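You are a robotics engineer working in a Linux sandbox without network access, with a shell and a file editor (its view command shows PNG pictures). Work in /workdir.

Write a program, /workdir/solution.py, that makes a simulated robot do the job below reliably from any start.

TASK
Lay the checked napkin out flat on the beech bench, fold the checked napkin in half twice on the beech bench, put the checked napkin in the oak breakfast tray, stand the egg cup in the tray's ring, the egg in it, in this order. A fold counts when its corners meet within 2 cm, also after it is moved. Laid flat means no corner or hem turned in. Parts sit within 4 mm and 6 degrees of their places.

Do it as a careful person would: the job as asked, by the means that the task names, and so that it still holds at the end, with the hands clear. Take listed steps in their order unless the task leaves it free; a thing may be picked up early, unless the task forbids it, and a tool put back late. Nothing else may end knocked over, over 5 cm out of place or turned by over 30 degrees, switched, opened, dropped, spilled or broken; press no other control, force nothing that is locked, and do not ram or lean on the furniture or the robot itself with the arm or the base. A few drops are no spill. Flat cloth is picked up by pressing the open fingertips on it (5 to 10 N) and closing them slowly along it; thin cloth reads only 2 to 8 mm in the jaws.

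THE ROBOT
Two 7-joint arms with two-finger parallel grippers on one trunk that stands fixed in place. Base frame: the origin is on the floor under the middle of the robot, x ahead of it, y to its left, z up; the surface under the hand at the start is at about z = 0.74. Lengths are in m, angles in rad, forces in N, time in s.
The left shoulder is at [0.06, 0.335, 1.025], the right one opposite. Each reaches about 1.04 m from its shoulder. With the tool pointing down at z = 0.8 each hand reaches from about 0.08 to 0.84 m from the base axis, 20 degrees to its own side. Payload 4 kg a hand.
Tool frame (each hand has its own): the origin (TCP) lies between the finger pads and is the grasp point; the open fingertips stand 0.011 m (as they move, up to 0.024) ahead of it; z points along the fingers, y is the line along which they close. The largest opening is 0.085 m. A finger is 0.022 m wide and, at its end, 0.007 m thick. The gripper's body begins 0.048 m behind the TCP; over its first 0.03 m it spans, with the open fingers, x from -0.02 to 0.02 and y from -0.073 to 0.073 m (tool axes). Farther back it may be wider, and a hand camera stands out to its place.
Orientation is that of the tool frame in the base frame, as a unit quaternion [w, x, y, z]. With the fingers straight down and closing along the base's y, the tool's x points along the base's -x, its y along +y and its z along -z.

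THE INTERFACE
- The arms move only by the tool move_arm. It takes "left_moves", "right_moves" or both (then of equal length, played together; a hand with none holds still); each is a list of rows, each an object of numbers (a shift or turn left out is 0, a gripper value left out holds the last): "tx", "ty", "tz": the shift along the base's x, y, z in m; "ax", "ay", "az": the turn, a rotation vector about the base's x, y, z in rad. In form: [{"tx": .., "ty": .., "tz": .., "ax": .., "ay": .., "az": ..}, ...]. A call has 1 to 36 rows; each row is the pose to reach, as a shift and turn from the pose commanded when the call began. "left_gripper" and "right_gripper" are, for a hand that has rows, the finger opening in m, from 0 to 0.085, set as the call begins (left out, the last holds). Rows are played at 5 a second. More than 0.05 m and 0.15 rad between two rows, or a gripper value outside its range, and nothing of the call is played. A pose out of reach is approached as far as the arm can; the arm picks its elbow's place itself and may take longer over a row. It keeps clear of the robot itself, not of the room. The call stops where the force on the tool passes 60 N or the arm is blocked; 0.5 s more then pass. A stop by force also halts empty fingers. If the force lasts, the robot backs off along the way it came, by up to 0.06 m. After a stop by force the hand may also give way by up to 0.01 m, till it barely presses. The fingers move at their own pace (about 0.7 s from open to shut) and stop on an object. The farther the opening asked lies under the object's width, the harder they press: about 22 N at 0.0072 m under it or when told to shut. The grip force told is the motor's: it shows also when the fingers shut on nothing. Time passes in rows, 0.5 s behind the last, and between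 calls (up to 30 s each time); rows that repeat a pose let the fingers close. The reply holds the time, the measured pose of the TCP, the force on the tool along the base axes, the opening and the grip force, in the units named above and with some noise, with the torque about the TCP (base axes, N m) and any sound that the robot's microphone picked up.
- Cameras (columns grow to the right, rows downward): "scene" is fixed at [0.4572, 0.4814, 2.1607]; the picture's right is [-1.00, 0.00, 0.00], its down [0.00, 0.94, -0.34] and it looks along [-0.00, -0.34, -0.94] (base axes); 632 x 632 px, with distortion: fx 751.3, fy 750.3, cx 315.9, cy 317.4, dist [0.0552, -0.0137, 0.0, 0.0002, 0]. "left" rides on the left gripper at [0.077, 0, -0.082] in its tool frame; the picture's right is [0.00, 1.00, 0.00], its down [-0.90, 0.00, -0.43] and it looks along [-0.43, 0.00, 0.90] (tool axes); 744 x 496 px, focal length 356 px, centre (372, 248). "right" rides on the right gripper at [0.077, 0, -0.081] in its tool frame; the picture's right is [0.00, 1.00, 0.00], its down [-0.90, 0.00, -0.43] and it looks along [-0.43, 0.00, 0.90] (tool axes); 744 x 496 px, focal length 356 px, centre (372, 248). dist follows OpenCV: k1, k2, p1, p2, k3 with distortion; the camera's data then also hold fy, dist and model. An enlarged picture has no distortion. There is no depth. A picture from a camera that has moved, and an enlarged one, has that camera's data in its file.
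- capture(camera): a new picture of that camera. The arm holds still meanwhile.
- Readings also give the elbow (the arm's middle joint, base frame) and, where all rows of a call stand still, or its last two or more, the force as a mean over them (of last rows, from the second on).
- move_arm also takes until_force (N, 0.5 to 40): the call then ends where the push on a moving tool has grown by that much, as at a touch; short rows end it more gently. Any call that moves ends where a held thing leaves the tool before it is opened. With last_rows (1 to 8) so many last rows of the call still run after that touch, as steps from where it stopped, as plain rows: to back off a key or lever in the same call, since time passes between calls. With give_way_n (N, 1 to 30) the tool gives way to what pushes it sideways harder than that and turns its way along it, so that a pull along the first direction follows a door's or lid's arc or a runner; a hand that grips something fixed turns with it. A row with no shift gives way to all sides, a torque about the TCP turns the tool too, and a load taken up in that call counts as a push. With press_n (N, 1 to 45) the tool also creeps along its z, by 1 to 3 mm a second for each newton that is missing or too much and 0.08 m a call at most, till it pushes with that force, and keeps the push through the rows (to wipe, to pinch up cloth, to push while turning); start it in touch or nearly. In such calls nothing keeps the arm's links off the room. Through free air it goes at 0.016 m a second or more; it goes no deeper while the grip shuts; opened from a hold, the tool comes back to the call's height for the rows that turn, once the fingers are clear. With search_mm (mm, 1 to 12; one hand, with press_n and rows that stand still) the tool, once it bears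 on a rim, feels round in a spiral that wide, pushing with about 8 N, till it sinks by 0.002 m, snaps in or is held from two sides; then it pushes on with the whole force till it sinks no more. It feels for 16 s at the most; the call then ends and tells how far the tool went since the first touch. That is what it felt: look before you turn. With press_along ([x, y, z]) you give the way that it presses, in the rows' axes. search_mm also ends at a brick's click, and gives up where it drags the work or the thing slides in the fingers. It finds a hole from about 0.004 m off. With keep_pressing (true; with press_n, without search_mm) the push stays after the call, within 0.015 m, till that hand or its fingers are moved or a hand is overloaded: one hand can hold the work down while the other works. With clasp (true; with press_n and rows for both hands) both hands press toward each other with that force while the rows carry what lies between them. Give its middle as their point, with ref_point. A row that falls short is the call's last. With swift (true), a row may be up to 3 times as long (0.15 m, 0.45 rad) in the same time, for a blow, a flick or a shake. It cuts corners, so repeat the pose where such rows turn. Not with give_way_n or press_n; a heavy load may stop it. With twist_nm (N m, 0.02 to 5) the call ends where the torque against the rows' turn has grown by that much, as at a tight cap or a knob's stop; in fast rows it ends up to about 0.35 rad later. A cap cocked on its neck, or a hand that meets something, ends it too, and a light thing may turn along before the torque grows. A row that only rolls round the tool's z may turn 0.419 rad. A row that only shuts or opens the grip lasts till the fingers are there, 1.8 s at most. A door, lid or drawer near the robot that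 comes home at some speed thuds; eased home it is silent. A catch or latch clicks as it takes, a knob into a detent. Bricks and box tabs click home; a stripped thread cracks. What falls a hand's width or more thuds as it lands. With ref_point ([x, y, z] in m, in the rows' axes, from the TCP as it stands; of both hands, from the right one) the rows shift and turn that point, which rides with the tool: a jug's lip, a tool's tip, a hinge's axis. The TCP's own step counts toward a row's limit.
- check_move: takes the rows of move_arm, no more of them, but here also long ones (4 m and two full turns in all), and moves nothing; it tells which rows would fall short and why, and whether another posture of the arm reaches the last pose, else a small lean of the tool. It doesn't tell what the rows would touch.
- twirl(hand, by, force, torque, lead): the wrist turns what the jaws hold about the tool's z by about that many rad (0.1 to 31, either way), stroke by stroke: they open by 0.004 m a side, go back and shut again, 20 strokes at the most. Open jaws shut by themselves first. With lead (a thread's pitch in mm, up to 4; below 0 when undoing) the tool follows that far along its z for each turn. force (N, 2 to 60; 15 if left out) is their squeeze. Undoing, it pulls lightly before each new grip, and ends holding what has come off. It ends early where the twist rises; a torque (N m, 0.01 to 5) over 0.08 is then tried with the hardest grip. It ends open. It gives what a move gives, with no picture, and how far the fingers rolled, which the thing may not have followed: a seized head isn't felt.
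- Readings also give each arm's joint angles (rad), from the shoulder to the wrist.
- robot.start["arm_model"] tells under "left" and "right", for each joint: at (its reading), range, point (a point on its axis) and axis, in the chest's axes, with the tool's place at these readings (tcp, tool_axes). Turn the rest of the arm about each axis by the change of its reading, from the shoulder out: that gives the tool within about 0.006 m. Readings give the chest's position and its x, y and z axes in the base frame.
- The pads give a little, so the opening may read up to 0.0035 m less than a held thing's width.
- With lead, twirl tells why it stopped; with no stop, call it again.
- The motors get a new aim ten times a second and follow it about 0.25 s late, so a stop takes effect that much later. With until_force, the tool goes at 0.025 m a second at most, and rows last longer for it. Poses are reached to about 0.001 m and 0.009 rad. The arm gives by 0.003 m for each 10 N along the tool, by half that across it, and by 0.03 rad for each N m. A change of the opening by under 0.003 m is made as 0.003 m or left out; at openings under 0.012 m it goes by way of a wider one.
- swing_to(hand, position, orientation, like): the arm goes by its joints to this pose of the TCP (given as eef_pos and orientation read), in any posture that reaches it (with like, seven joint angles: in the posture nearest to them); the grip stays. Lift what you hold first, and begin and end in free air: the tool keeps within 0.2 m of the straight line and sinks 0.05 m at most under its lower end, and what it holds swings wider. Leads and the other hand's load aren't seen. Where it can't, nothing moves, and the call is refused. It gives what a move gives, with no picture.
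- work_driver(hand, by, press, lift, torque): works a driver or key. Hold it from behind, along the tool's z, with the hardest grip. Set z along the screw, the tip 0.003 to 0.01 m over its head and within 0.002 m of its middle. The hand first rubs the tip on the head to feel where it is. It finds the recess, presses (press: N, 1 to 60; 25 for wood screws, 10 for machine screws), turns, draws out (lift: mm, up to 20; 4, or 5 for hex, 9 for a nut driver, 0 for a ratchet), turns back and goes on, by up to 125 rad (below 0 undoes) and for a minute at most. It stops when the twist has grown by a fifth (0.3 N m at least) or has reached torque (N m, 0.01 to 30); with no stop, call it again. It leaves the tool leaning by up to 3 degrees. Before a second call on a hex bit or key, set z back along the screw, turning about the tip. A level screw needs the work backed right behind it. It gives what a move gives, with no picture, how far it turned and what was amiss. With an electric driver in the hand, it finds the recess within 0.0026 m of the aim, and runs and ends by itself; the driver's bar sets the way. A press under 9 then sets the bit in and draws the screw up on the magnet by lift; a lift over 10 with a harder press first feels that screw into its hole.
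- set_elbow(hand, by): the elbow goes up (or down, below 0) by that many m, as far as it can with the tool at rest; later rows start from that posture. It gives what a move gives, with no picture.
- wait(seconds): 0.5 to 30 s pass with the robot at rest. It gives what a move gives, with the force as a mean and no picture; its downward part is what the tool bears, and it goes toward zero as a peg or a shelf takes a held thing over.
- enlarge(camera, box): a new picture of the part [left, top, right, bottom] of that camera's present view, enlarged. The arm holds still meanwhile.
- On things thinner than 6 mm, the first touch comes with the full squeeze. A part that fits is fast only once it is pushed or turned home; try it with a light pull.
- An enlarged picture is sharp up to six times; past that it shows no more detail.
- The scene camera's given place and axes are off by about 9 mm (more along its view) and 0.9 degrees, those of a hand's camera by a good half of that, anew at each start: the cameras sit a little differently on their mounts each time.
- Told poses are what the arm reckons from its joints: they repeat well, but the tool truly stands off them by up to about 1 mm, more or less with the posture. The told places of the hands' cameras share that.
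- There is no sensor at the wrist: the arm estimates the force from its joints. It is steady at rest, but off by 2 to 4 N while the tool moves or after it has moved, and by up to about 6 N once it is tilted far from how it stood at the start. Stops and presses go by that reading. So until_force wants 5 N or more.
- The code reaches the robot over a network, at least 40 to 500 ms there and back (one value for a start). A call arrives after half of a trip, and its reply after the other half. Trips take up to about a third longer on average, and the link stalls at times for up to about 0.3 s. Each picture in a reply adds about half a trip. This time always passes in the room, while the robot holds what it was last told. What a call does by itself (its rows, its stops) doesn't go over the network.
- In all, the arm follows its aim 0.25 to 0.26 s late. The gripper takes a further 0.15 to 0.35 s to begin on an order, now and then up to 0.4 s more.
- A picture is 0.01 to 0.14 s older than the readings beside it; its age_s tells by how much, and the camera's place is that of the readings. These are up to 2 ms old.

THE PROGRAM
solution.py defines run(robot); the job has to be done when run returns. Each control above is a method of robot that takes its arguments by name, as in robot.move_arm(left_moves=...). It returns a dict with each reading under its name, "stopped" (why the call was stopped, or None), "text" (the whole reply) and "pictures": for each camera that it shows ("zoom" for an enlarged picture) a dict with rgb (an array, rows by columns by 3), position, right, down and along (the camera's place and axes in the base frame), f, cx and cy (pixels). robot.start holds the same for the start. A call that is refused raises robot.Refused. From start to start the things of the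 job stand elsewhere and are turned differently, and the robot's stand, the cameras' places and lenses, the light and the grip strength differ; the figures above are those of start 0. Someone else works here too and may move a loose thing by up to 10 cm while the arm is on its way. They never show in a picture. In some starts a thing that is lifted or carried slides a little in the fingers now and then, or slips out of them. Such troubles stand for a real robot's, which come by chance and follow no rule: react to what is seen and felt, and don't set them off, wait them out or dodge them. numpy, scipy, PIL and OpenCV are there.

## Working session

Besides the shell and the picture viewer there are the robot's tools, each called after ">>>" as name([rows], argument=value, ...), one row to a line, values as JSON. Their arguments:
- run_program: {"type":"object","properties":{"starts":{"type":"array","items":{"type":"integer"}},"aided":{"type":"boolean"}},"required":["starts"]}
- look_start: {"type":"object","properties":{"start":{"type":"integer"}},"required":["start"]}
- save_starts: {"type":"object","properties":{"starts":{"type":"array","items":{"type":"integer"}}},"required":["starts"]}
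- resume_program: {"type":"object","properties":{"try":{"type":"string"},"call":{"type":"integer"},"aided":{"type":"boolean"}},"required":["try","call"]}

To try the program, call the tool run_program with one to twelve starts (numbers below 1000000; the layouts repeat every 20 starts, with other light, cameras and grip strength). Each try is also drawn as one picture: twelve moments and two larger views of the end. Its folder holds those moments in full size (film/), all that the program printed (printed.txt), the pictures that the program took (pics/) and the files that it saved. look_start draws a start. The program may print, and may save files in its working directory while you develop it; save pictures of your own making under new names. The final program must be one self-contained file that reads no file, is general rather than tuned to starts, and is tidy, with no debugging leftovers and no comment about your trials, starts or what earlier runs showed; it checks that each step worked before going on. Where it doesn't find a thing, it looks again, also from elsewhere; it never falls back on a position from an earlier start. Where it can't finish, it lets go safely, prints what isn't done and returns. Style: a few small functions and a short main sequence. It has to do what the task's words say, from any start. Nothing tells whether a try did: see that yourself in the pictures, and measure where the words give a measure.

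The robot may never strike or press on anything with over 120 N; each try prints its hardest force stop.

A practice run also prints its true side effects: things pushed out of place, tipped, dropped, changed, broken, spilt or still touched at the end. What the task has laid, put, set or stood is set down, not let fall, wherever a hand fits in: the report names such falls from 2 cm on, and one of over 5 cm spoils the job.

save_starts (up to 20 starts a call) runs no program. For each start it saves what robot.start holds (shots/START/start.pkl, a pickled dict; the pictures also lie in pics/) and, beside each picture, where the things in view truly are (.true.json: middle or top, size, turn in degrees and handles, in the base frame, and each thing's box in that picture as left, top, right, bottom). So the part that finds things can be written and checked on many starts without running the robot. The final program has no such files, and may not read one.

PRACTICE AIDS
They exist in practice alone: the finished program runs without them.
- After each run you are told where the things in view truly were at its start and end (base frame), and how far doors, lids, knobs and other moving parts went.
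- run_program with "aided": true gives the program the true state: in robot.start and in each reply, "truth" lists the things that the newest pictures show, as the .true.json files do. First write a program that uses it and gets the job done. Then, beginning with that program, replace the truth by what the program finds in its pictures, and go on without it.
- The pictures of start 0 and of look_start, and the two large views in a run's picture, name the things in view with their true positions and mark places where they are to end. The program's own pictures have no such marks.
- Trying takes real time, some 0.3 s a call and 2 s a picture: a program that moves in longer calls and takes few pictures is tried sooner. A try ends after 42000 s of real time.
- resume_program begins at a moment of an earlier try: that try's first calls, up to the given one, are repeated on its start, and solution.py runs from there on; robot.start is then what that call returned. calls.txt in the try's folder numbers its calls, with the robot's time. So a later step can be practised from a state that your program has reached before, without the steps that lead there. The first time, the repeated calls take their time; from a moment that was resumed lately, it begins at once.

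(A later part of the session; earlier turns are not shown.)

```bash
cd /workdir; cat dev/p3_napkin.py
```

```text
# ---------------------------------------------------------------- the bench

def locate(arms, name, size, step, guess, hand, height=0.44):
    """Find the tray or the board, looking from other places where the first picture doesn't show it well."""
    seen = Frame(np.array(guess), 0.0, 0.0)
    for shift in ((0, 0), None, (0, 0.2), (0, -0.2), (0.2, 0), (0, 0.45), (0, -0.45)):
        xy = seen.xy if shift is None else np.add(guess, shift)
        seen = find_rectangle(arms.look_at(xy, height, hand), size, xy, 0.42, step)
        if seen.match > 0.6:
            return seen
    raise Trouble(f'the {name} is not in sight')


class Site:
    """The tray, the board, and the free place between them where the napkin is spread."""

    def __init__(self, arms):
        self.tray = locate(arms, 'tray', TRAY, 0.07, (0.45, 0.36), 'left')
        self.board = locate(arms, 'egg board', BOARD, -0.05, (0.42, -0.26), 'right')
        tray, board = rectangle(TRAY, self.tray), rectangle(BOARD, self.board)
        self.y = (tray[:, 1].min() - RIM + board[:, 1].max()) / 2
        self.near = max(0.32, tray[:, 0].min() - 0.01)
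        self.middle = np.array([self.near + NAPKIN / 2, self.y])
        self.past_board = board[:, 0].max()

    def room(self, xy):
        """The least distance from a point to the tray and the board."""
        return -max(depth_in(TRAY + 2 * RIM, self.tray, xy), depth_in(BOARD, self.board, xy))

    def find_tray(self, arms):
        """Find the tray anew; a look from close above its right rim tells that rim's place to a millimetre."""
        self.tray = locate(arms, 'tray', TRAY, 0.07, self.tray.xy, 'left', 0.32)
        rim, across = self.in_tray(PLACE, -(TRAY[1] + RIM) / 2), left_of(unit(self.tray.turn))
        arms.travel({'left': pose(rim - (0.05, 0), 0.08)})
        self.tray = self.tray._replace(xy=self.tray.xy + rim_offset(arms.look('left'), rim, across) * across)

    def in_tray(self, x, y):
        """A point given from the tray's middle, along the tray's own axes."""
        return self.tray.xy + x * unit(self.tray.turn) + y * left_of(unit(self.tray.turn))


# ---------------------------------------------------------------- handling cloth

# Ways of laying down what two hands hold: distance still to go, height, and lean of the fingers along the way.
TRIANGLE = [(0.34, 0.356, 0), (0.32, 0.296, 0), (0.05, 0.036, 0), (0, 0.012, 0)]
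CURTAIN = np.array([(0.43, 0.39, -0.75), (0.425, 0.36, -0.75), (0.35, 0.315, -0.6), (0.09, 0.065, -0.1), (0.02, 0.02, 0)])
HALVES = np.array([(0.27, 0.215, 0), (0.27, 0.176, 0), (0.18, 0.141, -0.1), (0.085, 0.086, -0.2), (0.005, 0.016, -0.4), (0, 0.006, -0.4)])


def survey(arms, site, guess, height=0.46, level=0.002):
    """The whole napkin, in one picture if it can be had."""
    cloth = None
    for xy in (guess, None, site.middle, site.middle + (0.15, -0.35), site.tray.xy):
        if xy is None and cloth is None:
            continue
        pic = arms.look_at(cloth.centre if xy is None else xy, height)
        wide = see_napkin(pic, site.middle, 0.7, 0.003)
        cloth = wide and see_napkin(pic, wide.centre, 0.36, height=level)
        if cloth and (cloth.whole or xy is None):
            return cloth
        height = 0.48
    if cloth is None:
        raise Trouble('the napkin is not in sight')
    return cloth


def spot(hand, xy, heading, period=2 * np.pi):
    """A pose just over the cloth, with both fingertips equally high."""
    heading = easy(hand, xy, heading, period)
    return leaned(hand, pose(xy, 0.004, heading), unit(heading))


def can_pinch(site, hand, p):
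    tips = p[:2] + np.outer([-0.027, 0.027], left_of(unit(p[3])))
    return reaches(hand, p) and norm(p[4:]) < 0.5 and min(map(site.room, tips)) > 0.018


def near_view(arms, hand, xy, height=0.002):
    view = see_napkin(arms.look(hand), xy, 0.13, height=height)
    if view is None:
        raise Trouble('the napkin is not where it was')
    return view


def close_look(arms, spots):
    """Bring the open hands over their spots; gives the napkin as each of them sees it from there."""
    arms.travel({h: raised(spots[h], 0.11) if h in spots else arms.aim[h] for h in HANDS})
    return {h: near_view(arms, h, p[:2]) for h, p in spots.items()}


def shut(arms, hands, opening, toward=None):
    """Shut the jaws slowly while they press on the cloth.

    With `toward` (a direction for each hand), the finger on that side stays where it is and the other comes to it.
    """
    arms.still(hands, 4, press_n=9)
    for share in (2 / 3, 1 / 3, 0):
        arms.play({h: [moved(arms.aim[h], s * opening * toward[h]) for s in (1 / 12, 1 / 6)] if toward else [arms.aim[h]] for h in hands},
                  share * opening, press_n=9)


def pinch(arms, spots, opening, rise=0.03, toward=None):
    """Gather the cloth between the fingertips and lift it a little."""
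    arms.travel({h: raised(p, 0.03) for h, p in spots.items()}, opening)
    arms.go(spots)
    shut(arms, spots, opening, toward)
    arms.lift(spots, rise, 0.0, 0.015)
    if not all(map(arms.holds, spots)):
        raise Trouble('a pinch took no cloth')


def unpinch(arms, opening, shifts):
    """Open the jaws while they press and while each hand makes its shift, which draws the gathered cloth flat again."""
    arms.still(HANDS, 4, press_n=6)
    for share in (1 / 2, 1):
        arms.play({h: [moved(arms.aim[h], s * shifts[h]) for s in (0, 1 / 6, 1 / 3, 1 / 2)] for h in HANDS}, share * opening, press_n=6)
    arms.lift(HANDS, 0.05)


def drape(arms, end, way, path, span=None, ledge=0.0):
    """Lift what both hands hold, turn it across `way`, and lay it down so that the held edge comes to `end`."""
    start = dict(arms.aim)
    line, middle = start['left'][:2] - start['right'][:2], (start['left'][:2] + start['right'][:2]) / 2
    turn = wrap(bearing(left_of(way)) - bearing(line), 0, np.pi)
    top, (_, peak, tilt) = end - path[0][0] * way, path[0]
    rising = [(0, 0.3), (0, 0.9), (0.1, 1)] if span is None else [(0.1, 0.37), (0.4, 0.66), (0.7, 0.85)]
    steps = [(middle + s * (top - middle), up * peak, s * tilt, s) for s, up in rising]
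    steps += [(end - ahead * way, height, lean, 1) for ahead, height, lean in path]

    def poses(hand):
        for xy, height, lean, share in steps:
            turned = min(1, 0.15 + 1.6 * share) * turn
            across = unit(bearing(line) + turned)
            half = (norm(line) + share * ((span or norm(line)) - norm(line))) / 2
            yield pose(xy + SIDE[hand] * half * across, height + ledge * (hand == 'left'), start[hand][3] + turned, lean * way)
    arms.go({h: list(poses(h))[:4] for h in HANDS}, step=0.04, rest=3)
    if not all(map(arms.holds, HANDS)):
        raise Trouble('the napkin slipped')
    arms.go({h: list(poses(h))[4:] for h in HANDS}, step=0.03)


def release(arms, hands):
    arms.still(hands, 1, 0.04)
    arms.lift(hands, 0.05)


def set_down(arms, site):
    """Let go of the napkin; a hand that holds it aloft first trails it down on the free place."""
    aloft = [h for h in HANDS if arms.holds(h) and arms.aim[h][2] > BENCH + 0.07][-1:]
    arms.park([h for h in HANDS if h not in aloft])
    for hand in aloft:
        with suppress(Trouble):
            arms.go({hand: [raised(arms.aim[hand], max(0, BENCH + 0.33 - arms.aim[hand][2])),
                            pose(site.middle + (0.14, 0), 0.33, 0, (0.4, 0)), pose(site.middle - (0.14, 0), 0.02)]})
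    arms.park(aloft)


# ---------------------------------------------------------------- spreading the napkin

def corner_spot(tip):
    inward = along(tip.back + tip.ahead)
    return spot('right', tip.xy + 0.037 * inward, bearing(inward), np.pi), bearing(-inward)


def open_out(arms, site, tip):
    """Hang the napkin by a corner, draw it out on the bench, take it near its tail too, and lay it out as a triangle."""
    p, outward = corner_spot(tip)
    arms.travel({'left': parked('left'), 'right': raised(p, 0.11)})
    pinch(arms, {'right': p}, 0.045)
    heading = min((-np.pi / 2, np.pi / 2), key=lambda a: abs(wrap(a + np.pi / 2 - p[3] + outward)))
    x, y = site.past_board + 0.145, min(site.y + 0.115, 0.1)
    arms.go({'right': [raised(p, 0.16), pose((x, y), 0.5, heading, (0.4, 0.45))]}, rest=2)
    arms.go({'right': [pose((x, y - 0.06), 0.43, heading, (0.3, 0.35)), pose((x + 0.02, y - 0.5), 0.06, heading)]}, step=0.04)
    pinch(arms, {'left': tail_spot(arms, (x - 0.03, y - 0.08))}, 0.05)
    span = norm(arms.aim['left'][:2] - arms.aim['right'][:2]) - 0.005
    drape(arms, np.array([site.near + 0.355, site.y - 0.115]), unit(0), TRIANGLE, span)
    release(arms, HANDS)


def tail_spot(arms, near):
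    """A spot on the far edge of the drawn-out napkin, a hand's width from its tail."""
    arms.travel({'left': above(near, 0.32)})
    view = see_napkin(arms.look('left'), near, 0.25)
    if view is None or not arms.holds('right'):
        raise Trouble('the napkin slipped')
    i = np.argmax(norm(view.edge - arms.aim['right'][:2])) - 105
    edge = view.piece(i - 20, i + 21)
    way = along(edge[-1] - edge[0])
    return spot('left', edge.mean(0) + 0.003 * left_of(way), bearing(way), np.pi)


def fetch(arms, site, cloth):
    """Draw the napkin by its body to the free place, where its corners can be had."""
    inside = cloth.top.xy(np.argwhere(shrink(cloth.mask, 15))[::200])
    options = [(h, spot(h, xy, 0, np.pi)) for h in HANDS for xy in inside]
    options = [(h, p) for h, p in options if can_pinch(site, h, p) or reaches(h, p) and depth_in(TRAY, site.tray, p[:2]) > 0.06]
    if not options:
        raise Trouble('the napkin is out of reach')
    hand, p = max(options, key=lambda o: site.room(o[1][:2]) - 2 * norm(o[1][:2] - cloth.centre) - norm(o[1][4:]))
    arms.travel({h: raised(p, 0.11) if h == hand else parked(h) for h in HANDS})
    arms.go({hand: raised(p, 0.04)}, 0.06)
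    arms.go({hand: p}, until_force=8)
    pinch(arms, {hand: arms.aim[hand]}, 0.06)
    arms.lift([hand], 0.25, step=0.045)
    set_down(arms, site)


Hold = namedtuple('Hold', 'spots inward way shift full merit')
NIP = 0.04                      # opening of the jaws for the pinch at a hem's end
TUCK = 0.02                     # how far the hands come in as they touch down, so that the corners trail outward


def elbow_room(spots):
    """The least distance, seen from above, by which one arm passes the other hand."""
    arms = {h: p[:2] - shoulder(h)[:2] for h, p in spots.items()}
    return min(-SIDE[h] * (spots[other][:2] - spots[h][:2]) @ left_of(along(arms[h])) for h, other in (HANDS, HANDS[::-1])
               if norm(arms[h]) >= norm(arms[other]))


def hem_holds(site, cloth):
    """The ways in which both hands can take a hem near its ends, the jaws shutting along it."""
    for hem in cloth.hems():
        length = norm(hem.ends[1] - hem.ends[0])
        places = [(xy + 0.034 * sense * way + 0.016 * left_of(way), sense * way)
                  for xy, way, sense in zip(hem.ends, hem.ways, (hem.sense, -hem.sense))]
        for side in (1, -1):
            ends = dict(zip(HANDS, places[::side]))
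            line = ends['left'][0] - ends['right'][0]
            spots = {h: spot(h, xy, wrap(bearing(left_of(inward)), bearing(line) - np.pi / 2, np.pi)) for h, (xy, inward) in ends.items()}
            if elbow_room(spots) > 0.13 and all(can_pinch(site, h, p) for h, p in spots.items()):
                full = length > 0.335
                yield Hold(spots, {h: inward for h, (_, inward) in ends.items()}, -side * hem.sense, side * max(0, NAPKIN - length) / 2, full,
                           hem.clean + 2 * full + 10 * min(length, 0.36) + 2 * elbow_room(spots))


def hang_flat(arms, site, hold):
    """Lift the napkin by a hem and lay it down like a curtain, the same face up."""
    pinch(arms, hold.spots, NIP, toward=hold.inward)
    way, span = np.array([hold.way, 0]), norm(arms.aim['left'][:2] - arms.aim['right'][:2]) - 0.002
    drape(arms, site.middle + (NAPKIN / 2 - 0.03) * way + (0, hold.shift), way, CURTAIN * [1, 1, hold.way < 0], span)
    outward = {h: SIDE[h] * left_of(unit(wrap(arms.aim[h][3], 0, np.pi))) for h in HANDS}
    arms.go({h: [pose(p[:2] + 0.03 * way - share * TUCK * outward[h], height, p[3]) for share, height in ((0, 0.017), (0.6, 0.007), (1, 0.003))]
             for h, p in arms.aim.items()}, step=0.015)
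    unpinch(arms, NIP, {h: (NIP / 2 + TUCK + 0.006 + min(abs(hold.shift), 0.012)) * outward[h] + 0.008 * way for h in HANDS})


def smoothing_strokes(site, cloth):
    """For a napkin that lies nearly flat: strokes that bring its two worst corners to where they belong.

    Each first goes inward, which rolls out a hem that is turned under, and then outward, which draws the cloth flat.
    """
    tips = cloth.four_tips()
    if not tips or cloth.area < 0.85 * NAPKIN ** 2:
        return None
    a, b, c, d = max((tips, tips[2:] + tips[:2]), key=lambda t: t[2].match + t[3].match + 20 * norm(t[2].xy - t[3].xy))
    if min(c.match, d.match) < 0.55 or norm(c.xy - d.xy) < 0.965 * NAPKIN:
        return None
    way = along(d.xy - c.xy)
    strokes = {}
    for hand, (tip, mate, sideways) in zip(HANDS, sorted([(a, d, -way), (b, c, way)], key=lambda t: -t[0].xy[1])):
        inward = np.array([sideways, -left_of(way)])
        corner = mate.xy + NAPKIN * left_of(way)
        lack = inward @ (tip.xy - corner)
        start = tip.xy + (0.008, 0.008) @ inward
        turn = start + np.clip(2.4 * (lack - 0.003), 0, 0.055) @ inward
        end = corner + (0.005, 0.005) @ inward
        strokes[hand] = [spot(hand, xy, bearing(way), np.pi) for xy in (start, turn, end)]
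        if norm(lack) > 0.075 or min(site.room(start), site.room(end)) < 0.014:
            return None
    return strokes


def smooth(arms, strokes):
    arms.travel({h: raised(s[0], 0.03) for h, s in strokes.items()}, 0.0)
    arms.go({h: s[0] for h, s in strokes.items()})
    arms.still(strokes, 3, press_n=4)
    arms.go({h: [moved(arms.aim[h], p - s[0]) for p in (s[1], s[1], s[2])] for h, s in strokes.items()}, step=0.012, press_n=4)
    arms.lift(strokes, 0.05)


def lies_flat(cloth):
    tips = cloth.four_tips()
    if not tips or any(t.match < 0.6 or abs(t.back @ t.ahead) > 0.2 or norm(cloth.edge - t.xy).min() > 0.0065 for t in tips):
        return False
    xy = np.array([t.xy for t in tips])
    return (abs(norm(xy - np.roll(xy, 1, 0)) / NAPKIN - 1).max() < 0.03 and abs(norm(xy[0] - xy[2]) - norm(xy[1] - xy[3])) < 0.014
            and min(cloth.hem_match(a, b) for a, b in zip(tips, tips[1:] + tips[:1])) > 0.3)


def spread(arms, site, cloth, steps):
    """One more step toward a flat napkin; `steps` names those before it, and this one is added."""
    strokes = smoothing_strokes(site, cloth)
    hold = max(hem_holds(site, cloth), key=lambda h: h.merit, default=None)
    tips = sorted((t for t in cloth.tips if can_pinch(site, 'right', corner_spot(t)[0])),
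                  key=lambda t: 6 * norm(t.xy - (site.near, site.y)) - cloth.promise(t))
    hung, misses = [step for step in steps if step not in ('smooth', 'miss')], steps[-6:].count('miss')
    if strokes and hung and steps[-2:] != ['smooth'] * 2 and steps[-1] != 'miss':
        steps.append('smooth')
        smooth(arms, strokes)
    elif hold and steps[-4:].count('miss') < 2 and (hold.full or hung[-2:] != ['part hem'] * 2) and (len(hung) < 6 or 'corner' in hung[-6:]):
        steps.append('hem' if hold.full else 'part hem')
        hang_flat(arms, site, hold)
    elif tips and misses < 3:
        steps.append('corner')
        open_out(arms, site, tips[(steps[-4:] == ['corner', 'miss'] * 2) % len(tips)])
    else:
        steps.append('fetch')
        fetch(arms, site, cloth)


def lay_flat(arms, site):
    """Spread the napkin until it is seen to lie flat; gives that view of it."""
    steps = []
    for _ in range(40):
        cloth = survey(arms, site, site.middle if steps else np.array([0.6, site.y - 0.3]))
        if steps and lies_flat(cloth):
            return cloth
        try:
            spread(arms, site, cloth, steps)
        except Trouble as trouble:
            print('spreading the napkin:', trouble)
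            steps.append('miss')
            set_down(arms, site)
    raise Trouble('the napkin would not lie flat')
```

```bash
cd /workdir; cat dev/p1_vision.py
```

```text
"""Spread and fold the napkin, lay it in the tray, then set the egg cup in its ring and the egg in the cup."""
from collections import namedtuple
from contextlib import suppress

import cv2
import numpy as np
from scipy import ndimage
from scipy.optimize import least_squares
from scipy.spatial.transform import Rotation

HANDS = ('left', 'right')
SIDE = {'left': 1, 'right': -1}
BENCH = 0.74                    # height of the bench top
NAPKIN = 0.374                  # side of the napkin as it lies
CHECK = 0.03                    # period of its stripes
HEM = 0.01                      # width of the stripe along each hem
TRAY = np.array([0.32, 0.244, 0.762])      # length and width inside the rim, and the rim's height
TRAY_FLOOR = 0.746
PLACE = 0.038                   # from the tray's middle to that of the part which its ring leaves free
RIM = 0.008                     # thickness of the tray's rim
BOARD = np.array([0.11, 0.2, 0.75])
OPEN = 0.085                    # widest opening of the jaws
TIP = 0.024                     # how far the shut fingertips stand ahead of the TCP


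# ---------------------------------------------------------------- geometry

def unit(angle):
    return np.array([np.cos(angle), np.sin(angle)])


def bearing(v):
    return np.arctan2(v[1], v[0])


def wrap(angle, mid=0.0, period=2 * np.pi):
    return mid + (angle - mid + period / 2) % period - period / 2


def norm(v):
    return np.linalg.norm(v, axis=-1)


def along(v):
    return v / norm(v)[..., None]


def left_of(v):
    return v[..., ::-1] * [-1, 1]


def lifted(xy, z):
    xy = np.asarray(xy, float)
    return np.concatenate([xy, np.broadcast_to(z, xy.shape[:-1])[..., None]], -1)


# ---------------------------------------------------------------- pictures

def axes(pic):
    return np.array([pic['right'], pic['down'], pic['along']])


def project(pic, points):
    q = (points - pic['position']) @ axes(pic).T
    return q[..., :2] / np.maximum(q[..., 2:], 1e-3) * pic['f'] + [pic['cx'], pic['cy']]


def pixels(image, px):
    return ndimage.map_coordinates(image, [px[..., 1] - 0.5, px[..., 0] - 0.5], order=1, mode='nearest')


def remounted(pic, fix):
    """The picture with its camera shifted by fix[:3] and turned by fix[3:], in the camera's own axes."""
    right, down, ahead = Rotation.from_rotvec(fix[3:] @ axes(pic)).apply(axes(pic))
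    return dict(pic, position=pic['position'] + fix[:3] @ axes(pic), right=right, down=down, along=ahead)


def mount_error(pic, to_base):
    """How a hand camera truly sits, from the edges of the open finger pads in its picture."""
    edges = [((0.0111, 0.0438, -0.022), (0.0111, 0.0438, 0.008), (0, 1, 0)),
             ((-0.0111, 0.0425, -0.019), (-0.0111, 0.0425, 0.007), (-1, 0, 0)),
             ((-0.007, 0.0425, 0.011), (0.007, 0.0425, 0.011), (0, 0, 1))]
    model = np.array([np.linspace((a, n), (b, n), 14) * [1, s, 1] for s in (1, -1) for a, b, n in edges])
    points = to_base(model[:, :, 0].reshape(-1, 3))
    px = project(pic, points)
    normal = along(left_of(np.gradient(px.reshape(6, -1, 2), axis=1).reshape(-1, 2)))
    brighter = project(pic, to_base((model[:, :, 0] + 0.001 * model[:, :, 1]).reshape(-1, 3))) - px
    normal *= np.sign(np.sum(normal * brighter, 1))[:, None]
    grey = pic['rgb'].astype(np.float32).mean(-1)
    shifts = np.mgrid[-12:12.1:0.75, -12:12.1:0.75, -24:25:2].reshape(3, -1).T / 1000
    q, n = project(pic, points[::2] - (shifts @ axes(pic))[:, None]), 2.5 * normal[::2]
    soft = cv2.GaussianBlur(np.log(grey + 4), (0, 0), 1.5)
    fix = np.r_[shifts[np.argmax(np.tanh(3 * (pixels(soft, q + n) - pixels(soft, q - n))).mean(1))], 0, 0, 0]
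    grey, n = cv2.GaussianBlur(grey, (0, 0), 0.7), normal[:, None]
    for reach in (4, 2.5):
        q = project(remounted(pic, fix), points)[:, None] + np.arange(-reach, reach, 0.1)[:, None] * n
        found = q[np.arange(len(q)), np.argmax(pixels(grey, q + n) - pixels(grey, q - n), 1)]
        fix = least_squares(lambda f: np.r_[np.sum((project(remounted(pic, f), points) - found) * normal, 1), f[3:] / 0.004],
                            fix, loss='soft_l1', f_scale=0.5, x_scale=1e-3).x
    return fix


def past_fingers(pic, to_base, opening=OPEN):
    """Mask of the pixels that the fingers leave free."""
    free, shut = np.ones(pic['rgb'].shape[:2], np.uint8), 1 - opening / OPEN
    sections = [(0.0125, 0.0125, 0.0415, 0.052), (-0.005, 0.013, 0.0415, 0.059), (-0.04, 0.02, 0.0415, 0.078)]
    for side in (1, -1):
        box = np.array([(s * x, side * (y - 0.0415 * shut), z + 0.013 * shut) for z, x, *ys in sections for y in ys for s in (1, -1)])
        cv2.fillConvexPoly(free, cv2.convexHull(project(pic, to_base(box)).astype(np.int32)), 0)
    free[int(project(pic, to_base(np.array([0.0, 0, -0.018])))[1]):] = 0
    return free


class Top:
    """A picture redrawn as seen from straight above, on the plane at height z: rows run along x, columns along y."""

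    def __init__(self, pic, centre, half, z=BENCH + 0.002, res=0.001):
        self.res, self.origin = res, np.asarray(centre[:2]) - half
        n = int(2 * half / res)
        px = project(pic, lifted(self.xy(np.mgrid[:n, :n].transpose(1, 2, 0)), z)).astype(np.float32) - 0.5
        self.seen = cv2.remap(pic['free'], px, None, cv2.INTER_NEAREST) > 0
        self.seen[[0, -1]] = self.seen[:, [0, -1]] = False
        self.rgb = cv2.remap(np.ascontiguousarray(pic['rgb']), px, None, cv2.INTER_LINEAR, borderMode=cv2.BORDER_REPLICATE)
        self.log = np.log(cv2.GaussianBlur(self.rgb.astype(np.float32), (0, 0), 0.8) + 4)
        r, g, b = self.log.transpose(2, 0, 1)
        self.red, self.tan, self.light = r - g, g - b, (r + g + b) / 3

    def xy(self, ij):
        return self.origin + np.asarray(ij) * self.res

    def at(self, image, xy):
        ij = (xy - self.origin) / self.res
        return ndimage.map_coordinates(image.astype(np.float32), [ij[..., 0], ij[..., 1]], order=1, mode='nearest')


def blur(image, sigma):
    return cv2.GaussianBlur(image.astype(np.float32), (0, 0), sigma)


def disc(radius):
    return cv2.getStructuringElement(cv2.MORPH_ELLIPSE, (2 * max(1, round(radius)) + 1,) * 2)


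def grow(mask, radius):
    return cv2.dilate(mask.astype(np.uint8), disc(radius)) > 0


def shrink(mask, radius):
    return cv2.erode(mask.astype(np.uint8), disc(radius)) > 0


def biggest(mask, weight):
    labels, n = ndimage.label(mask)
    return labels == 1 + np.argmax(ndimage.sum(weight, labels, range(1, n + 1))) if n else mask


# ---------------------------------------------------------------- seeing the napkin

Corner = namedtuple('Corner', 'xy back ahead index match')    # back and ahead: its two sides, going anticlockwise
Hem = namedtuple('Hem', 'ends ways sense clean')              # a stretch from a corner on, its ways run anticlockwise


def napkin_mask(top):
    mm = 0.001 / top.res
    lit = top.seen & (top.light > 3.2)
    if not lit.any():
        return None
    redder = top.red - top.tan
    checks = lit & (redder > max(0.5, np.percentile(redder[lit], 20) + 0.6)) & (top.red > 0.55)
    checks = grow(shrink(checks, 1.5 * mm), 1.5 * mm)
    near = biggest(grow(checks, 24 * mm), checks)
    checks &= near
    if checks.sum() < 600 * mm * mm:
        return None
    core = shrink(grow(checks, 24 * mm), 25 * mm)
    cloth = np.median(top.tan[core])
    around = grow(near, 15 * mm) & ~near & top.seen & (top.tan > cloth + 0.12)
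    wood = np.median(top.tan[around]) if around.any() else cloth + 0.3
    sure = near & top.seen & (blur(top.tan, 1.5 * mm) < cloth + 0.25 * (wood - cloth)) | core
    sure = biggest(grow(shrink(sure, 2 * mm), 2 * mm), checks)
    rim = grow(sure, 8 * mm) & ~grow(sure, 3 * mm) & top.seen
    wood = (blur(np.minimum(top.tan, wood) * rim, 8 * mm) + 0.01 * wood) / (blur(rim, 8 * mm) + 0.01)
    mask = grow(sure, 6 * mm) & top.seen & (top.tan < (cloth + wood) / 2) | shrink(sure, 2 * mm)
    white, red = np.percentile(redder[core], (10, 90))
    dyed = redder > white + 0.2 * (red - white)
    bright = top.light * blur(core, 12 * mm) > blur((top.light - 0.12) * core, 12 * mm)
    plain = grow(shrink(mask & (bright | dyed), mm), mm)
    mask = mask & shrink(grow(plain, 12 * mm), 11 * mm) | grow(checks, 3 * mm) & dyed & top.seen
    mask &= grow(shrink(mask, 2 * mm), 3 * mm)
    return ndimage.binary_fill_holes(biggest(mask, checks))


def outline(top, mask):
    """The mask's border, anticlockwise, one point a millimetre."""
    c = max(cv2.findContours(mask.astype(np.uint8), cv2.RETR_EXTERNAL, cv2.CHAIN_APPROX_NONE)[0], key=len)[:, 0, ::-1]
    c = ndimage.gaussian_filter1d(top.xy(c), 1.5, axis=0, mode='wrap')
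    if np.sum(left_of(c) * np.roll(c, -1, 0)) < 0:
        c = c[::-1]
    c = c - 0.5 * top.res * left_of(along(np.roll(c, -2, 0) - np.roll(c, 2, 0) + 1e-9))
    c = np.vstack([c, c[:1]])
    s = np.r_[0, np.cumsum(norm(np.diff(c, axis=0)))]
    return np.stack([np.interp(np.arange(0, s[-1], 0.001), s, k) for k in c.T], 1)


def stripes(depth):
    """The pattern at a depth from a hem: 1 in the hem's own colour, -1 in the other."""
    return np.clip(2 * np.sin((HEM - depth) * 2 * np.pi / CHECK), -1, 1)


def standard(v):
    v = v - v.mean(-1, keepdims=True)
    return v / (norm(v)[..., None] + 1e-6)


class Cloth:
    """The napkin in one picture: its outline, its corners and its stripes."""

    def __init__(self, top, mask):
        self.top, self.mask, self.dye = top, mask, np.exp(-top.red)
        self.edge = outline(top, mask)
        self.centre = (self.edge.min(0) + self.edge.max(0)) / 2
        self.whole = top.seen[grow(mask, 10)].all()
        self.area = mask.sum() * top.res ** 2
        n = len(self.edge)
        back, ahead = along(np.roll(self.edge, 30, 0) - self.edge), along(np.roll(self.edge, -30, 0) - self.edge)
        bend = np.where(np.sum(left_of(ahead) * back, 1) > 0, np.sum(back * ahead, 1), -1)
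        tips = [i for i in range(n) if bend[i] > -0.65 and bend[i] == bend[np.arange(i - 25, i + 26) % n].max()]
        in_sight = shrink(top.seen, 7)
        self.tips = [self.corner_at(i) for i in tips if top.at(in_sight, self.piece(i - 30, i + 30)).all()]
        self.way = along(ndimage.gaussian_filter1d(self.edge, 12, axis=0, order=1, mode='wrap'))
        depth = np.arange(0.002, 0.033, 0.001)
        band = top.at(self.dye, self.edge[:, None] + depth[:, None] * left_of(self.way)[:, None])
        self.hemlike = standard(ndimage.uniform_filter1d(band, 30, axis=0, mode='wrap')) @ standard(stripes(depth))

    def piece(self, i, j):
        return self.edge[np.arange(i, j) % len(self.edge)]

    def corner_at(self, i):
        """A tip of the outline, and how well its stripes match those at a true corner."""
        sides = self.piece(i - 42, i - 6)[::-1], self.piece(i + 7, i + 43)
        back, ahead = (along(np.polyfit(np.arange(36), s, 1)[0]) for s in sides)
        lengths = np.linalg.lstsq(np.stack([back, -ahead], 1), sides[1].mean(0) - sides[0].mean(0), rcond=None)[0]
        xy = sides[0].mean(0) + lengths[0] * back
        u, v = np.mgrid[0.003:0.048:0.0015, 0.003:0.048:0.0015].reshape(2, -1)
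        grid = xy + u[:, None] * back + v[:, None] * ahead
        if norm(xy - self.edge[i]) > 0.012:
            return Corner(self.edge[i], back, ahead, i, 0.0)
        dye = standard(self.top.at(self.dye, grid))
        return Corner(xy, back, ahead, i, np.sqrt(2) * min(abs(dye @ standard(stripes(d))) for d in (u, v)))

    def promise(self, tip):
        """How likely a tip is a free corner: true to the pattern, crisp and far out."""
        offsets = [(self.piece(tip.index + i, tip.index + i + 35) - tip.xy) @ left_of(side) for i, side in ((-35, tip.back), (0, tip.ahead))]
        return tip.match - min(0.5, 250 * np.sqrt(np.mean(np.square(offsets)))) + 12 * norm(tip.xy - self.edge.mean(0))

    def hem_match(self, a, b):
        """How well the stripes along the outline from corner a to corner b match a hem, at the worst place."""
        match = self.hemlike[np.arange(a.index + 30, a.index + (b.index - a.index) % len(self.edge) - 30) % len(self.edge)]
        return max(match.min(), -match.max()) if len(match) > 70 else 0.0

    def hems(self):
        """The long stretches of hem that run straight from a tip."""
        found = []
        for tip in self.tips:
            for sense, side in ((1, tip.ahead), (-1, tip.back)):
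                i = (tip.index + sense * np.arange(40, 345)) % len(self.edge)
                match = self.hemlike[i] * np.sign(self.hemlike[i[0]])
                n = np.argmin(np.r_[(match > 0.3) & (sense * self.way[i] @ side > 0.8), False])
                if n < 190 or match[:n].mean() < 0.62:
                    continue
                ways = self.way[i[0]], self.way[i[n - 15]]
                end = self.edge[i[n - 1]] + 0.015 * sense * ways[1]
                mate = self.tip_near(end, 0.03) if n > 280 else None
                found.append(Hem((tip.xy, mate.xy if mate else end), ways, sense, tip.match + (mate.match if mate else 0)))
        return found

    def four_tips(self, facing=0.0):
        """The tips at the corners of the box; None if one is lacking."""
        tips = [self.tip_near(xy, 0.05) for xy in self.box(facing)]
        return tips if all(tips) else None

    def box(self, facing=0.0):
        """The corners of the least rectangle round the outline, anticlockwise from the near left one."""
        box = cv2.boxPoints(cv2.minAreaRect(self.edge.astype(np.float32))).astype(float)
        return np.array(sorted(box, key=lambda xy: wrap(bearing(xy - box.mean(0)) - facing, 1.5 * np.pi)))

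    def extent(self):
        """How far the dyed stripes reach along and across those of the top layer."""
        redder = self.top.red - self.top.tan
        white, red = np.percentile(redder[shrink(self.mask, 10)], (10, 90))
        dyed = grow(shrink(self.mask & (redder > white + 0.17 * (red - white)), 1.5), 1.5)
        gx, gy = np.gradient(blur(self.dye, 2))
        way = unit(np.angle(np.sum((gx + 1j * gy)[shrink(self.mask, 25)] ** 4)) / 4)
        return np.ptp(self.top.xy(np.argwhere(dyed)) @ np.array([way, left_of(way)]).T, axis=0)

    def tip_near(self, xy, reach):
        return min((t for t in self.tips if norm(t.xy - xy) < reach), key=lambda t: norm(t.xy - xy), default=None)

    def stripe_phase(self, xy, direction, depths=(0.008, 0.038)):
        """Distance from xy, a point on the outline, along its direction to the nearest middle of a red stripe."""
        s = np.arange(-0.04, 0.0401, 0.001)
        band = xy + s[:, None, None] * direction + np.arange(*depths, 0.001)[:, None] * left_of(direction)
        weight = np.exp(-0.5 * (s / 0.015) ** 2)[:, None] * self.top.at(shrink(self.mask & self.top.seen, 2), band)
        k = np.broadcast_to(2 * np.pi / CHECK * s[:, None], weight.shape)
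        rows = np.concatenate([np.stack([np.cos(k), np.sin(k)], -1), np.broadcast_to(np.eye(k.shape[1]), k.shape + k.shape[1:])], -1)
        root = np.sqrt(weight).ravel()
        c = np.linalg.lstsq(rows.reshape(root.size, -1) * root[:, None], -self.top.at(self.dye, band).ravel() * root, rcond=None)[0]
        return bearing(c) * CHECK / (2 * np.pi)


def see_napkin(pic, centre, half, res=0.001, height=0.002):
    top = Top(pic, centre, half, BENCH + height, res)
    mask = napkin_mask(top)
    return None if mask is None else Cloth(top, mask)


# ---------------------------------------------------------------- seeing the tray and the board

Frame = namedtuple('Frame', 'xy turn match')


def rectangle(size, frame):
    ex = unit(frame.turn)
    return frame.xy + np.array([(1, 1), (-1, 1), (-1, -1), (1, -1)]) * size[:2] / 2 @ np.array([ex, left_of(ex)])


def depth_in(size, frame, xy):
    """How far a point lies inside a rectangle; below 0 outside it."""
    return cv2.pointPolygonTest(rectangle(size, frame).astype(np.float32), tuple(map(float, xy)), True)


def find_rectangle(pic, size, centre, half, step):
    """Where the light steps up (or down, below 0) going out over all four sides of a rectangle of this size."""
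    best = Frame(np.asarray(centre, float), 0.0, 0.0)
    for res, turns in ((0.003, np.arange(-0.7, 0.71, 0.035)), (0.001, np.arange(-0.035, 0.036, 0.007))):
        top = Top(pic, best.xy, half, size[2], res)
        light = np.where(top.seen, top.light, np.nan)
        a, b, n = round(size[0] / 2 / res), round(size[1] / 2 / res), len(light)
        found = []
        for turn in best.turn + turns:
            warp = cv2.getRotationMatrix2D((n / 2, n / 2), -np.degrees(turn), 1)
            gx, gy = np.tanh(np.nan_to_num(np.gradient(cv2.warpAffine(light, warp, (n, n), borderValue=np.nan))) / step)
            gx, gy = ndimage.uniform_filter1d(gx, 2 * b, 1), ndimage.uniform_filter1d(gy, 2 * a, 0)
            score = (gx[2 * a:, b:-b] - gx[:-2 * a, b:-b] + gy[a:-a, 2 * b:] - gy[a:-a, :-2 * b]) / 4
            i, j = (np.unravel_index(np.argmax(score), score.shape) + np.array([a, b]) - n / 2) * res
            found.append(Frame(top.xy(n / 2) + i * unit(turn) + j * left_of(unit(turn)), turn, float(score.max())))
        best, half = max(found, key=lambda f: f.match), max(size[:2]) / 2 + 0.02
    return best


def rim_offset(pic, xy, across):
    """How far from xy, going `across`, the middle of the rim's top lies: a band lighter than both its sides."""
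    top = Top(pic, xy, 0.07, TRAY[2], 0.0005)
    offsets = np.arange(-0.01, 0.0101, 0.0005)
    lines = xy + offsets[:, None, None] * across + np.linspace(-0.04, 0.04, 40)[:, None] * left_of(across)
    steps = [np.subtract(*(top.at(top.light, lines + side * (RIM / 2 + d) * across).mean(1) for d in (-0.001, 0.001))) for side in (1, -1)]
    return offsets[np.argmax(np.tanh(np.divide(steps, 0.15)).sum(0))]


def jut_past(pic, xy, across):
    """How far the napkin's stripes reach from xy on the rim, going `across`."""
    top = Top(pic, xy, 0.07, TRAY[2] + 0.002, 0.0005)
    offsets, s = np.arange(-0.005, 0.04, 0.0005), np.linspace(-CHECK, CHECK, 60, endpoint=False)
    lines = top.at(top.red, xy + offsets[:, None, None] * across + s[:, None] * left_of(across))
    return offsets[np.argmax(abs(lines @ np.exp(2j * np.pi * s / CHECK)) / len(s) < 0.035)]


# ---------------------------------------------------------------- seeing the round things

# level: height of the widest circle over the foot; hue: weights of the red, tan and light by which it stands out;
# hold: height of the fingertips on it; early: how much too soon the hand may be stopped when it is set in its place
Round = namedtuple('Round', 'name radius level hue hold early')
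CUP = Round('egg cup', 0.025, 0.042, (-0.5, -0.5, 0), 0.022, 0.004)
EGG = Round('egg', 0.0215, 0.026, (2, 0.7, 0.15), 0.016, 0.009)
RING = Round('ring', 0.03, 0.01, (-0.6, 0.6, 0.15), None, None)
Circle = namedtuple('Circle', 'xy match')


def find_circle(pic, thing, centre, half, floor):
    """The middle of a round thing that stands at height floor: where its hue steps down all round."""
    for res, gap, step in ((0.0015, 0.003, 0.05), (0.0004, 0.0012, 0.15)):
        top = Top(pic, centre, half + thing.radius + gap, floor + thing.level, res)
        hue = blur(np.dot(np.stack([top.red, top.tan, top.light], -1), thing.hue), 0.0006 / res)
        hue[~top.seen | grow(shrink(top.red - top.tan > 0.45, 0.002 / res), 0.008 / res)] = np.nan
        ways = unit(np.arange(48) * np.pi / 24).T
        steps = (np.subtract(*(np.roll(hue, np.rint(-r / res * way).astype(int), (0, 1)) for r in (thing.radius - gap, thing.radius + gap)))
                 for way in ways)
        edge = int((thing.radius + gap) / res)
        score = sum(np.nan_to_num(np.tanh(s / step)) for s in steps)[edge:-edge, edge:-edge] / len(ways)
        centre = top.xy(np.add(np.unravel_index(np.argmax(score), score.shape), edge))
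        match, half = score.max() if res > 0.001 else match, 0.004
    return Circle(centre, match)
```

```bash
cd /workdir; cat dev/p2_arms.py dev/p3_fold.py
```

```text
# ---------------------------------------------------------------- moving the arms

class Trouble(Exception):
    """A step did not go as planned."""


def pose(xy, height, heading=0.0, lean=(0, 0)):
    """Place of the shut fingertips over the bench, bearing of the camera's side, and the fingers' lean to x and y."""
    return np.array([xy[0], xy[1], BENCH + height, heading, *lean], float)


def raised(p, by):
    return p + [0, 0, by, 0, 0, 0]


def moved(p, by):
    return p + [by[0], by[1], 0, 0, 0, 0]


def attitude(p):
    return Rotation.from_rotvec([p[5], -p[4], 0]) * Rotation.from_euler('xz', [np.pi, p[3]])


def behind(p, distance):
    return p[:3] - distance * attitude(p).apply([0, 0, 1])


def shoulder(hand):
    return np.array([0.06, SIDE[hand] * 0.335, 1.025])


def reaches(hand, p, margin=0.0):
    return 0.235 + margin < norm(behind(p, TIP + 0.31) - shoulder(hand)) < 0.71 - margin


def leaned(hand, p, way=None):
    """The pose, with the fingers leaning (only along way, if given) as far as the arm's reach needs."""
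    way = along(p[:2] - shoulder(hand)[:2]) if way is None else way
    tries = (p + [0, 0, 0, 0, *(sign * lean * way)] for lean in np.arange(0, 1.1, 0.02) for sign in (1, -1))
    return next((q for q in tries if reaches(hand, q)), p)


def round_shoulder(hand, a, b):
    """A pose half-way from a to b; where that way passes too near the shoulder, one that leads round it."""
    way = np.linspace(a, b, 21)
    wrists = np.array([behind(p, TIP + 0.31) for p in way]) - shoulder(hand)
    i = np.argmin(norm(wrists))
    return moved(way[i], (0.27 - norm(wrists[i, :2])) * along(wrists[i, :2])) if norm(wrists[i]) < 0.234 else way[10]


def easy(hand, xy, heading, period=2 * np.pi):
    """The heading, as the wrist takes it with the least twist."""
    return wrap(heading, bearing(xy - shoulder(hand)[:2]) - 0.3 * SIDE[hand], period)


def above(xy, height):
    """A pose from which the hand's camera looks down on xy; it keeps back from the wall shelf."""
    x = min(xy[0] - 0.07, 0.5)
    return pose((x, xy[1]), height, 0, (0.28 + (xy[0] - 0.07 - x) / (height + 0.15), 0))


def parked(hand):
    return pose((0.42, SIDE[hand] * 0.48), 0.28)


class Arms:
    """Both arms and their cameras, worked by poses."""

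    def __init__(self, robot):
        self.robot, self.reply = robot, robot.start
        self.aim = {h: self.pose(h) for h in HANDS}
        self.grip = {h: OPEN for h in HANDS}
        self.mount = {h: mount_error(robot.start['pictures'][h], self.to_base(h)) for h in HANDS}
        for hand in HANDS:
            if self.reply[hand + '_joint angles'][2] > 0:
                self.swing(hand, parked(hand))

    def attitude(self, hand):
        return Rotation.from_quat(np.roll(self.reply[hand + '_orientation'], -1))

    def to_base(self, hand):
        return lambda points: self.attitude(hand).apply(points) + self.reply[hand + '_eef_pos']

    def pose(self, hand):
        down = self.attitude(hand).apply([0, 0, 1])
        p = np.r_[self.to_base(hand)([0, 0, TIP]), 0, np.arccos(np.clip(-down[2], -1, 1)) * unit(bearing(down))]
        forearm = bearing(behind(p, TIP + 0.31) - self.reply[hand + '_elbow'])
        heading = -(attitude(p).inv() * self.attitude(hand)).as_rotvec()[2]
        p[3] = wrap(heading, forearm - SIDE[hand] * self.reply[hand + '_joint angles'][6])
        return p

    def opening(self, hand):
        return self.reply[hand + '_opening']

    def holds(self, hand):
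        return self.opening(hand) > self.grip[hand] + (0.0015 if self.grip[hand] else 0.0007)

    def row(self, hand, p):
        shift = behind(p, TIP) - behind(self.aim[hand], TIP)
        turn = (attitude(p) * attitude(self.aim[hand]).inv()).as_rotvec()
        return dict(zip(('tx', 'ty', 'tz', 'ax', 'ay', 'az'), np.r_[shift, turn].tolist()))

    def play(self, paths, grip=None, **mode):
        if grip is not None:
            self.grip.update({h: float(grip) for h in paths})
            mode.update({h + '_gripper': float(grip) for h in paths})
        for i in range(0, len(next(iter(paths.values()))), 36):
            self.reply = self.robot.move_arm(**{h + '_moves': [self.row(h, p) for p in path[i:i + 36]]
                                                for h, path in paths.items()}, **mode)
            self.aim.update({h: raised(self.pose(h), -0.0003 * mode.get('press_n', 0)) for h in paths})
            if 'until_force' in mode:
                return
            if self.reply['stopped']:
                raise Trouble(self.reply['stopped'])
            for hand, path in paths.items():
                goal = path[:i + 36][-1]
                if 'press_n' not in mode and norm(self.aim[hand][:3] - goal[:3]) > 0.012 + 0.25 * (goal[2] - BENCH):
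                    raise Trouble('a hand fell short of its place')

    def go(self, goals, grip=None, step=0.045, rest=0, **mode):
        """Move each hand named in goals in straight lines through its poses."""
        ways = {h: np.array([self.aim[h]] + [leaned(h, p) for p in np.atleast_2d(g)]) for h, g in goals.items()}
        legs = np.diff(list(ways.values()), axis=1)
        turning = abs(legs[..., 3]) + norm(legs[..., 4:])
        rows = np.maximum((norm(legs[..., :3]) + TIP * norm(legs[..., 4:])) / step, turning / 0.145).max(0)
        marks = np.r_[0, np.cumsum(np.maximum(1, np.ceil(rows)))]
        times = np.arange(1, marks[-1] + 1 + rest)
        self.play({h: np.stack([np.interp(times, marks, k) for k in way.T], 1) for h, way in ways.items()}, grip, **mode)

    def still(self, hands, rows=1, grip=None, **mode):
        self.play({h: [self.aim[h]] * rows for h in hands}, grip, **mode)

    def lift(self, hands, by, grip=None, step=0.025):
        self.go({h: raised(self.aim[h], by) for h in hands}, grip, step)

    def travel(self, goals, grip=OPEN):
        """Go through free air: rise first, keep off the shoulder, and come down only at the end."""
        def route(hand, start, goal):
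            level = max(min(start[2], goal[2]), BENCH + 0.1)
            a, b = (raised(p, max(0, level - p[2])) for p in (start, goal))
            return [a, round_shoulder(hand, a, b), b, goal]
        self.go({h: route(h, self.aim[h], p) for h, p in goals.items()}, grip, rest=1)

    def swing(self, hand, p):
        """Go to a pose by the joints, into the usual posture."""
        like = [-0.15, 0.3, -0.5, 1.55, 0.15, 1.33, -SIDE[hand] * p[3] - 0.3]
        try:
            self.reply = self.robot.swing_to(hand=hand, position=behind(p, TIP).tolist(), like=list(map(float, like)),
                                             orientation=np.roll(attitude(p).as_quat(), 1).tolist())
        except self.robot.Refused as refusal:
            raise Trouble(str(refusal))
        self.aim[hand] = self.pose(hand)

    def park(self, hands):
        """Open these hands and take them out of the way, by the joints where straight lines will not do."""
        for hand in sorted(hands, key=lambda h: -self.aim[h][2]):
            try:
                self.still([hand], 1, max(0.04, self.grip[hand]))
                self.lift([hand], 0.05)
                self.travel({hand: parked(hand)})
            except Trouble:
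                self.swing(hand, parked(hand))

    def look(self, hand):
        pic = remounted(self.robot.capture(camera=hand)['pictures'][hand], self.mount[hand])
        return dict(pic, free=past_fingers(pic, self.to_base(hand), self.opening(hand)))

    def look_at(self, xy, height, hand=None):
        """A picture of a place on the bench, with the other hand out of the way."""
        hand = hand or ('left' if xy[1] > 0.02 else 'right')
        self.travel({h: above(xy, height) if h == hand else parked(h) for h in HANDS})
        return self.look(hand)


# ---------------------------------------------------------------- folding the napkin

GATHER = 0.039                  # opening of the jaws for the pinch that starts the first fold
INSET = 0.016                   # from an edge to the middle of a finger that pinches it
JUT = 0.0215                    # how far the doubled napkin's end is carried past the inside of the tray's rim
LAP = 0.0105                    # how far the second fold is to lap over; lifting it by its crease takes that back
ROLL = [(0.017, 0.05, 0.2), (0.052, 0.05, -0.3), (0.11, 0.038, -0.5), (0.19, 0.03, -0.5), (0.29, 0.032, -0.3)]


def fills(cloth, least, most):
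    """Whether the napkin fills a rectangle whose sides lie between these sizes."""
    if cloth.area < 0.9 * np.prod(least):
        return False
    size = cloth.extent()
    print('extent', mm(size), round(cloth.area / size.prod(), 2))
    return (size > least).all() and (size < most).all() and cloth.area > 0.92 * size.prod()


def edge_near(view, xy, inward):
    """The point of the outline that lies from xy along `inward`."""
    edge = view.edge[norm(view.edge - xy) < 0.032]
    if not len(edge):
        raise Trouble('an edge is not where it was')
    return xy + np.median((edge - xy) @ inward) * inward


def middle_spots(arms, site, cloth, edges):
    """Spots at two opposite edges, on the line between the stripes that halves them; the jaws shut along the edges."""
    spots, reds, ways = {}, {}, {h: along(b.xy - a.xy) for h, (a, b) in edges.items()}
    for hand, (a, b) in edges.items():
        way, middle = ways[hand], (a.xy + b.xy) / 2
        spots[hand] = spot(hand, middle + INSET * left_of(way), bearing(-left_of(way)), np.pi)
        reds[hand] = cloth.stripe_phase(middle, way) * way
        if not can_pinch(site, hand, spots[hand]):
            raise Trouble('the napkin lies out of reach')
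    to_red = CHECK / 4 * np.sign((reds['left'] + reds['right']) @ way) * way
    spots = {h: moved(p, reds[h] - to_red) for h, p in spots.items()}
    for hand, view in close_look(arms, spots).items():
        way, inward = ways[hand], left_of(ways[hand])
        xy = edge_near(view, spots[hand][:2], inward)
        spots[hand][:2] = xy + view.stripe_phase(xy + to_red, way) * way + INSET * inward
    return spots


def fold_once(arms, site, cloth):
    """Lift the flat napkin by the middles of two hems and lay it down doubled, one end just over the tray's rim."""
    near_left, near_right, far_right, far_left = cloth.four_tips()
    site.find_tray(arms)
    pinch(arms, middle_spots(arms, site, cloth, {'left': (far_left, near_left), 'right': (near_right, far_right)}), GATHER)
    drape(arms, site.in_tray(PLACE + 0.08, JUT - (TRAY[1] + NAPKIN) / 2), unit(site.tray.turn), HALVES, ledge=0.022)
    release(arms, HANDS)


def stroke_off(arms, opening, way, path):
    """Open the left hand a little and take it away along `way`, which lays down the edge that it held."""
    arms.still(['left'], 2, opening)
    arms.go({'left': [raised(moved(arms.aim['left'], on * way), up) for on, up in path]}, step=0.015)


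def clamp_end(arms, p, way):
    """Put one finger of the left hand under the end that juts over the rim, and shut the other on it from above."""
    before = moved(p, -0.035 * way)
    arms.travel({'left': raised(before, 0.05), 'right': parked('right')}, 0.04)
    for _ in range(2):
        arms.go({'left': [before, before, p]}, step=0.015, rest=1)
        arms.go({'left': raised(p, 0.003)}, 0.0, rest=2)
        if arms.holds('left'):
            return
        arms.go({'left': [raised(p, 0.003), raised(before, 0.003)]}, 0.04, step=0.01)
    raise Trouble('the end of the napkin is not in the jaws')


def see_strip(arms, site):
    """The part of the doubled napkin that lies flat beside the tray, if its hems lie on each other."""
    middle = site.in_tray(PLACE, -0.32)
    pic = arms.look_at(middle, 0.3, 'left')
    cv2.fillConvexPoly(pic['free'], project(pic, lifted(rectangle(TRAY + 0.1, site.tray), BENCH)).astype(np.int32), 0)
    cloth = see_napkin(pic, middle, 0.25, height=0.005)
    if cloth is None or not fills(cloth, (0.175, 0.27), (0.194, 0.325)):
        raise Trouble('the first fold is not true')
    return cloth


def roll_over(arms, rim, end, under):
    """Roll the held end from the rim to the other end, and on until its stripes lie over those seen `under` it."""
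    way, heading = along(end - rim), arms.aim['left'][3]
    path = ROLL + [(norm(end - rim) - 0.02, 0.028, -0.15)]
    arms.go({'left': [pose(rim + on * way, height, heading, lean * way) for on, height, lean in path]}, step=0.025, rest=1)
    xy = end - 0.1 * way
    shift = np.subtract(*(view.stripe_phase(xy, way, (0, 0.07)) for view in (near_view(arms, 'left', xy, 0.004), under)))
    print('pred', mm(wrap(shift - CHECK / 2, 0.002, CHECK)))
    arms.go({'left': moved(arms.aim['left'], max(0, LAP - wrap(shift - CHECK / 2, 0.002, CHECK)) * way)}, step=0.008)
    if not arms.holds('left'):
        raise Trouble('the napkin slipped')
    stroke_off(arms, 0.012, way, [(0.015, 0.002), (0.04, 0.006), (0.045, 0.05)])


def fold_again(arms, site, cloth):
    """Take the doubled napkin by the end on the rim and roll that end over, low down, onto the other one."""
    near_left, near_right, far_right, far_left = cloth.box()
    way = along(near_right + far_right - near_left - far_left)
    end = near_right + 0.035 * left_of(way)
    rim, watch = end + depth_in(TRAY, site.tray, end) * way, pose(end - (0.03, 0), 0.11)
    arms.travel({'left': pose(rim - (0.05, 0), 0.08), 'right': watch})
    jut, under = jut_past(arms.look('left'), rim, -way), near_view(arms, 'right', end - 0.04 * way)
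    end = edge_near(under, end, -way)
    print('jut', mm(jut))
    if not 0.007 < jut < 0.026:
        raise Trouble('the end of the napkin does not jut over the rim')
    clamp_end(arms, pose(rim + min(0.009, 0.021 - jut) * way, 0.029, bearing(left_of(way)), way), way)
    roll_over(arms, rim, end, under)
    arms.travel({'left': parked('left')})
    arms.travel({'right': watch})
    lap = (edge_near(near_view(arms, 'right', end), end, -way) - end) @ way
    print('lap', mm(lap))
    if lap > 0.018:
        raise Trouble('the second fold reaches too far')


def carry(arms, site, cloth):
    """Take the folded napkin by the middle of its last fold and draw it over the rim into the tray."""
    near_left, _, _, far_left = cloth.box()
    way, into = left_of(along(far_left - near_left)), left_of(unit(site.tray.turn))
    p = spot('left', (near_left + far_left) / 2, bearing(far_left - near_left))
    p[:2] = edge_near(close_look(arms, {'left': p})['left'], p[:2], -way) - 0.01 * way
    pinch(arms, {'left': p}, 0.032, 0.012)
    end = pose(site.in_tray(PLACE, NAPKIN / 4 - 0.013), 0.016, site.tray.turn, -0.2 * into)
    arms.go({'left': [raised(moved(p, 0.03 * way), 0.044), raised(moved(end, -0.03 * into), 0.034), end]}, step=0.025)
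    stroke_off(arms, 0.016, into, [(0.008, 0.004), (0.022, 0.03), (0.022, 0.08)])


def put_in_tray(arms, site):
    """Carry the twice folded napkin into the tray, and see that it lies there as a true square."""
    guess = site.in_tray(PLACE, -0.39)
    for _ in range(3):
        cloth = survey(arms, site, guess, 0.26, 0.008)
        if not fills(cloth, (0.175, 0.175), (0.2, 0.205)):
            raise Trouble('the second fold is not true')
        site.tray, guess = locate(arms, 'tray', TRAY, 0.07, site.tray.xy, 'left', 0.32), cloth.centre
        try:
            carry(arms, site, cloth)
            break
        except Trouble as trouble:
            print('carrying the napkin:', trouble)
            arms.park(HANDS)
    cloth = survey(arms, site, site.in_tray(PLACE, 0), 0.26, 0.014)
    if norm(cloth.centre - site.in_tray(PLACE, 0)) > 0.03 or not fills(cloth, (0.175, 0.175), (0.198, 0.198)) or cloth.extent().sum() > 0.39:
        raise Trouble('the napkin does not lie folded in the tray')


def serve_napkin(arms, site):
    """Lay the napkin flat, fold it twice and put it in the tray; after a mishap, begin again."""
    for _ in range(5):
        try:
            fold_once(arms, site, lay_flat(arms, site))
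            fold_again(arms, site, see_strip(arms, site))
            return put_in_tray(arms, site)
        except Trouble as trouble:
            print('folding the napkin:', trouble)
            set_down(arms, site)
    raise Trouble('the napkin would not fold true')
```

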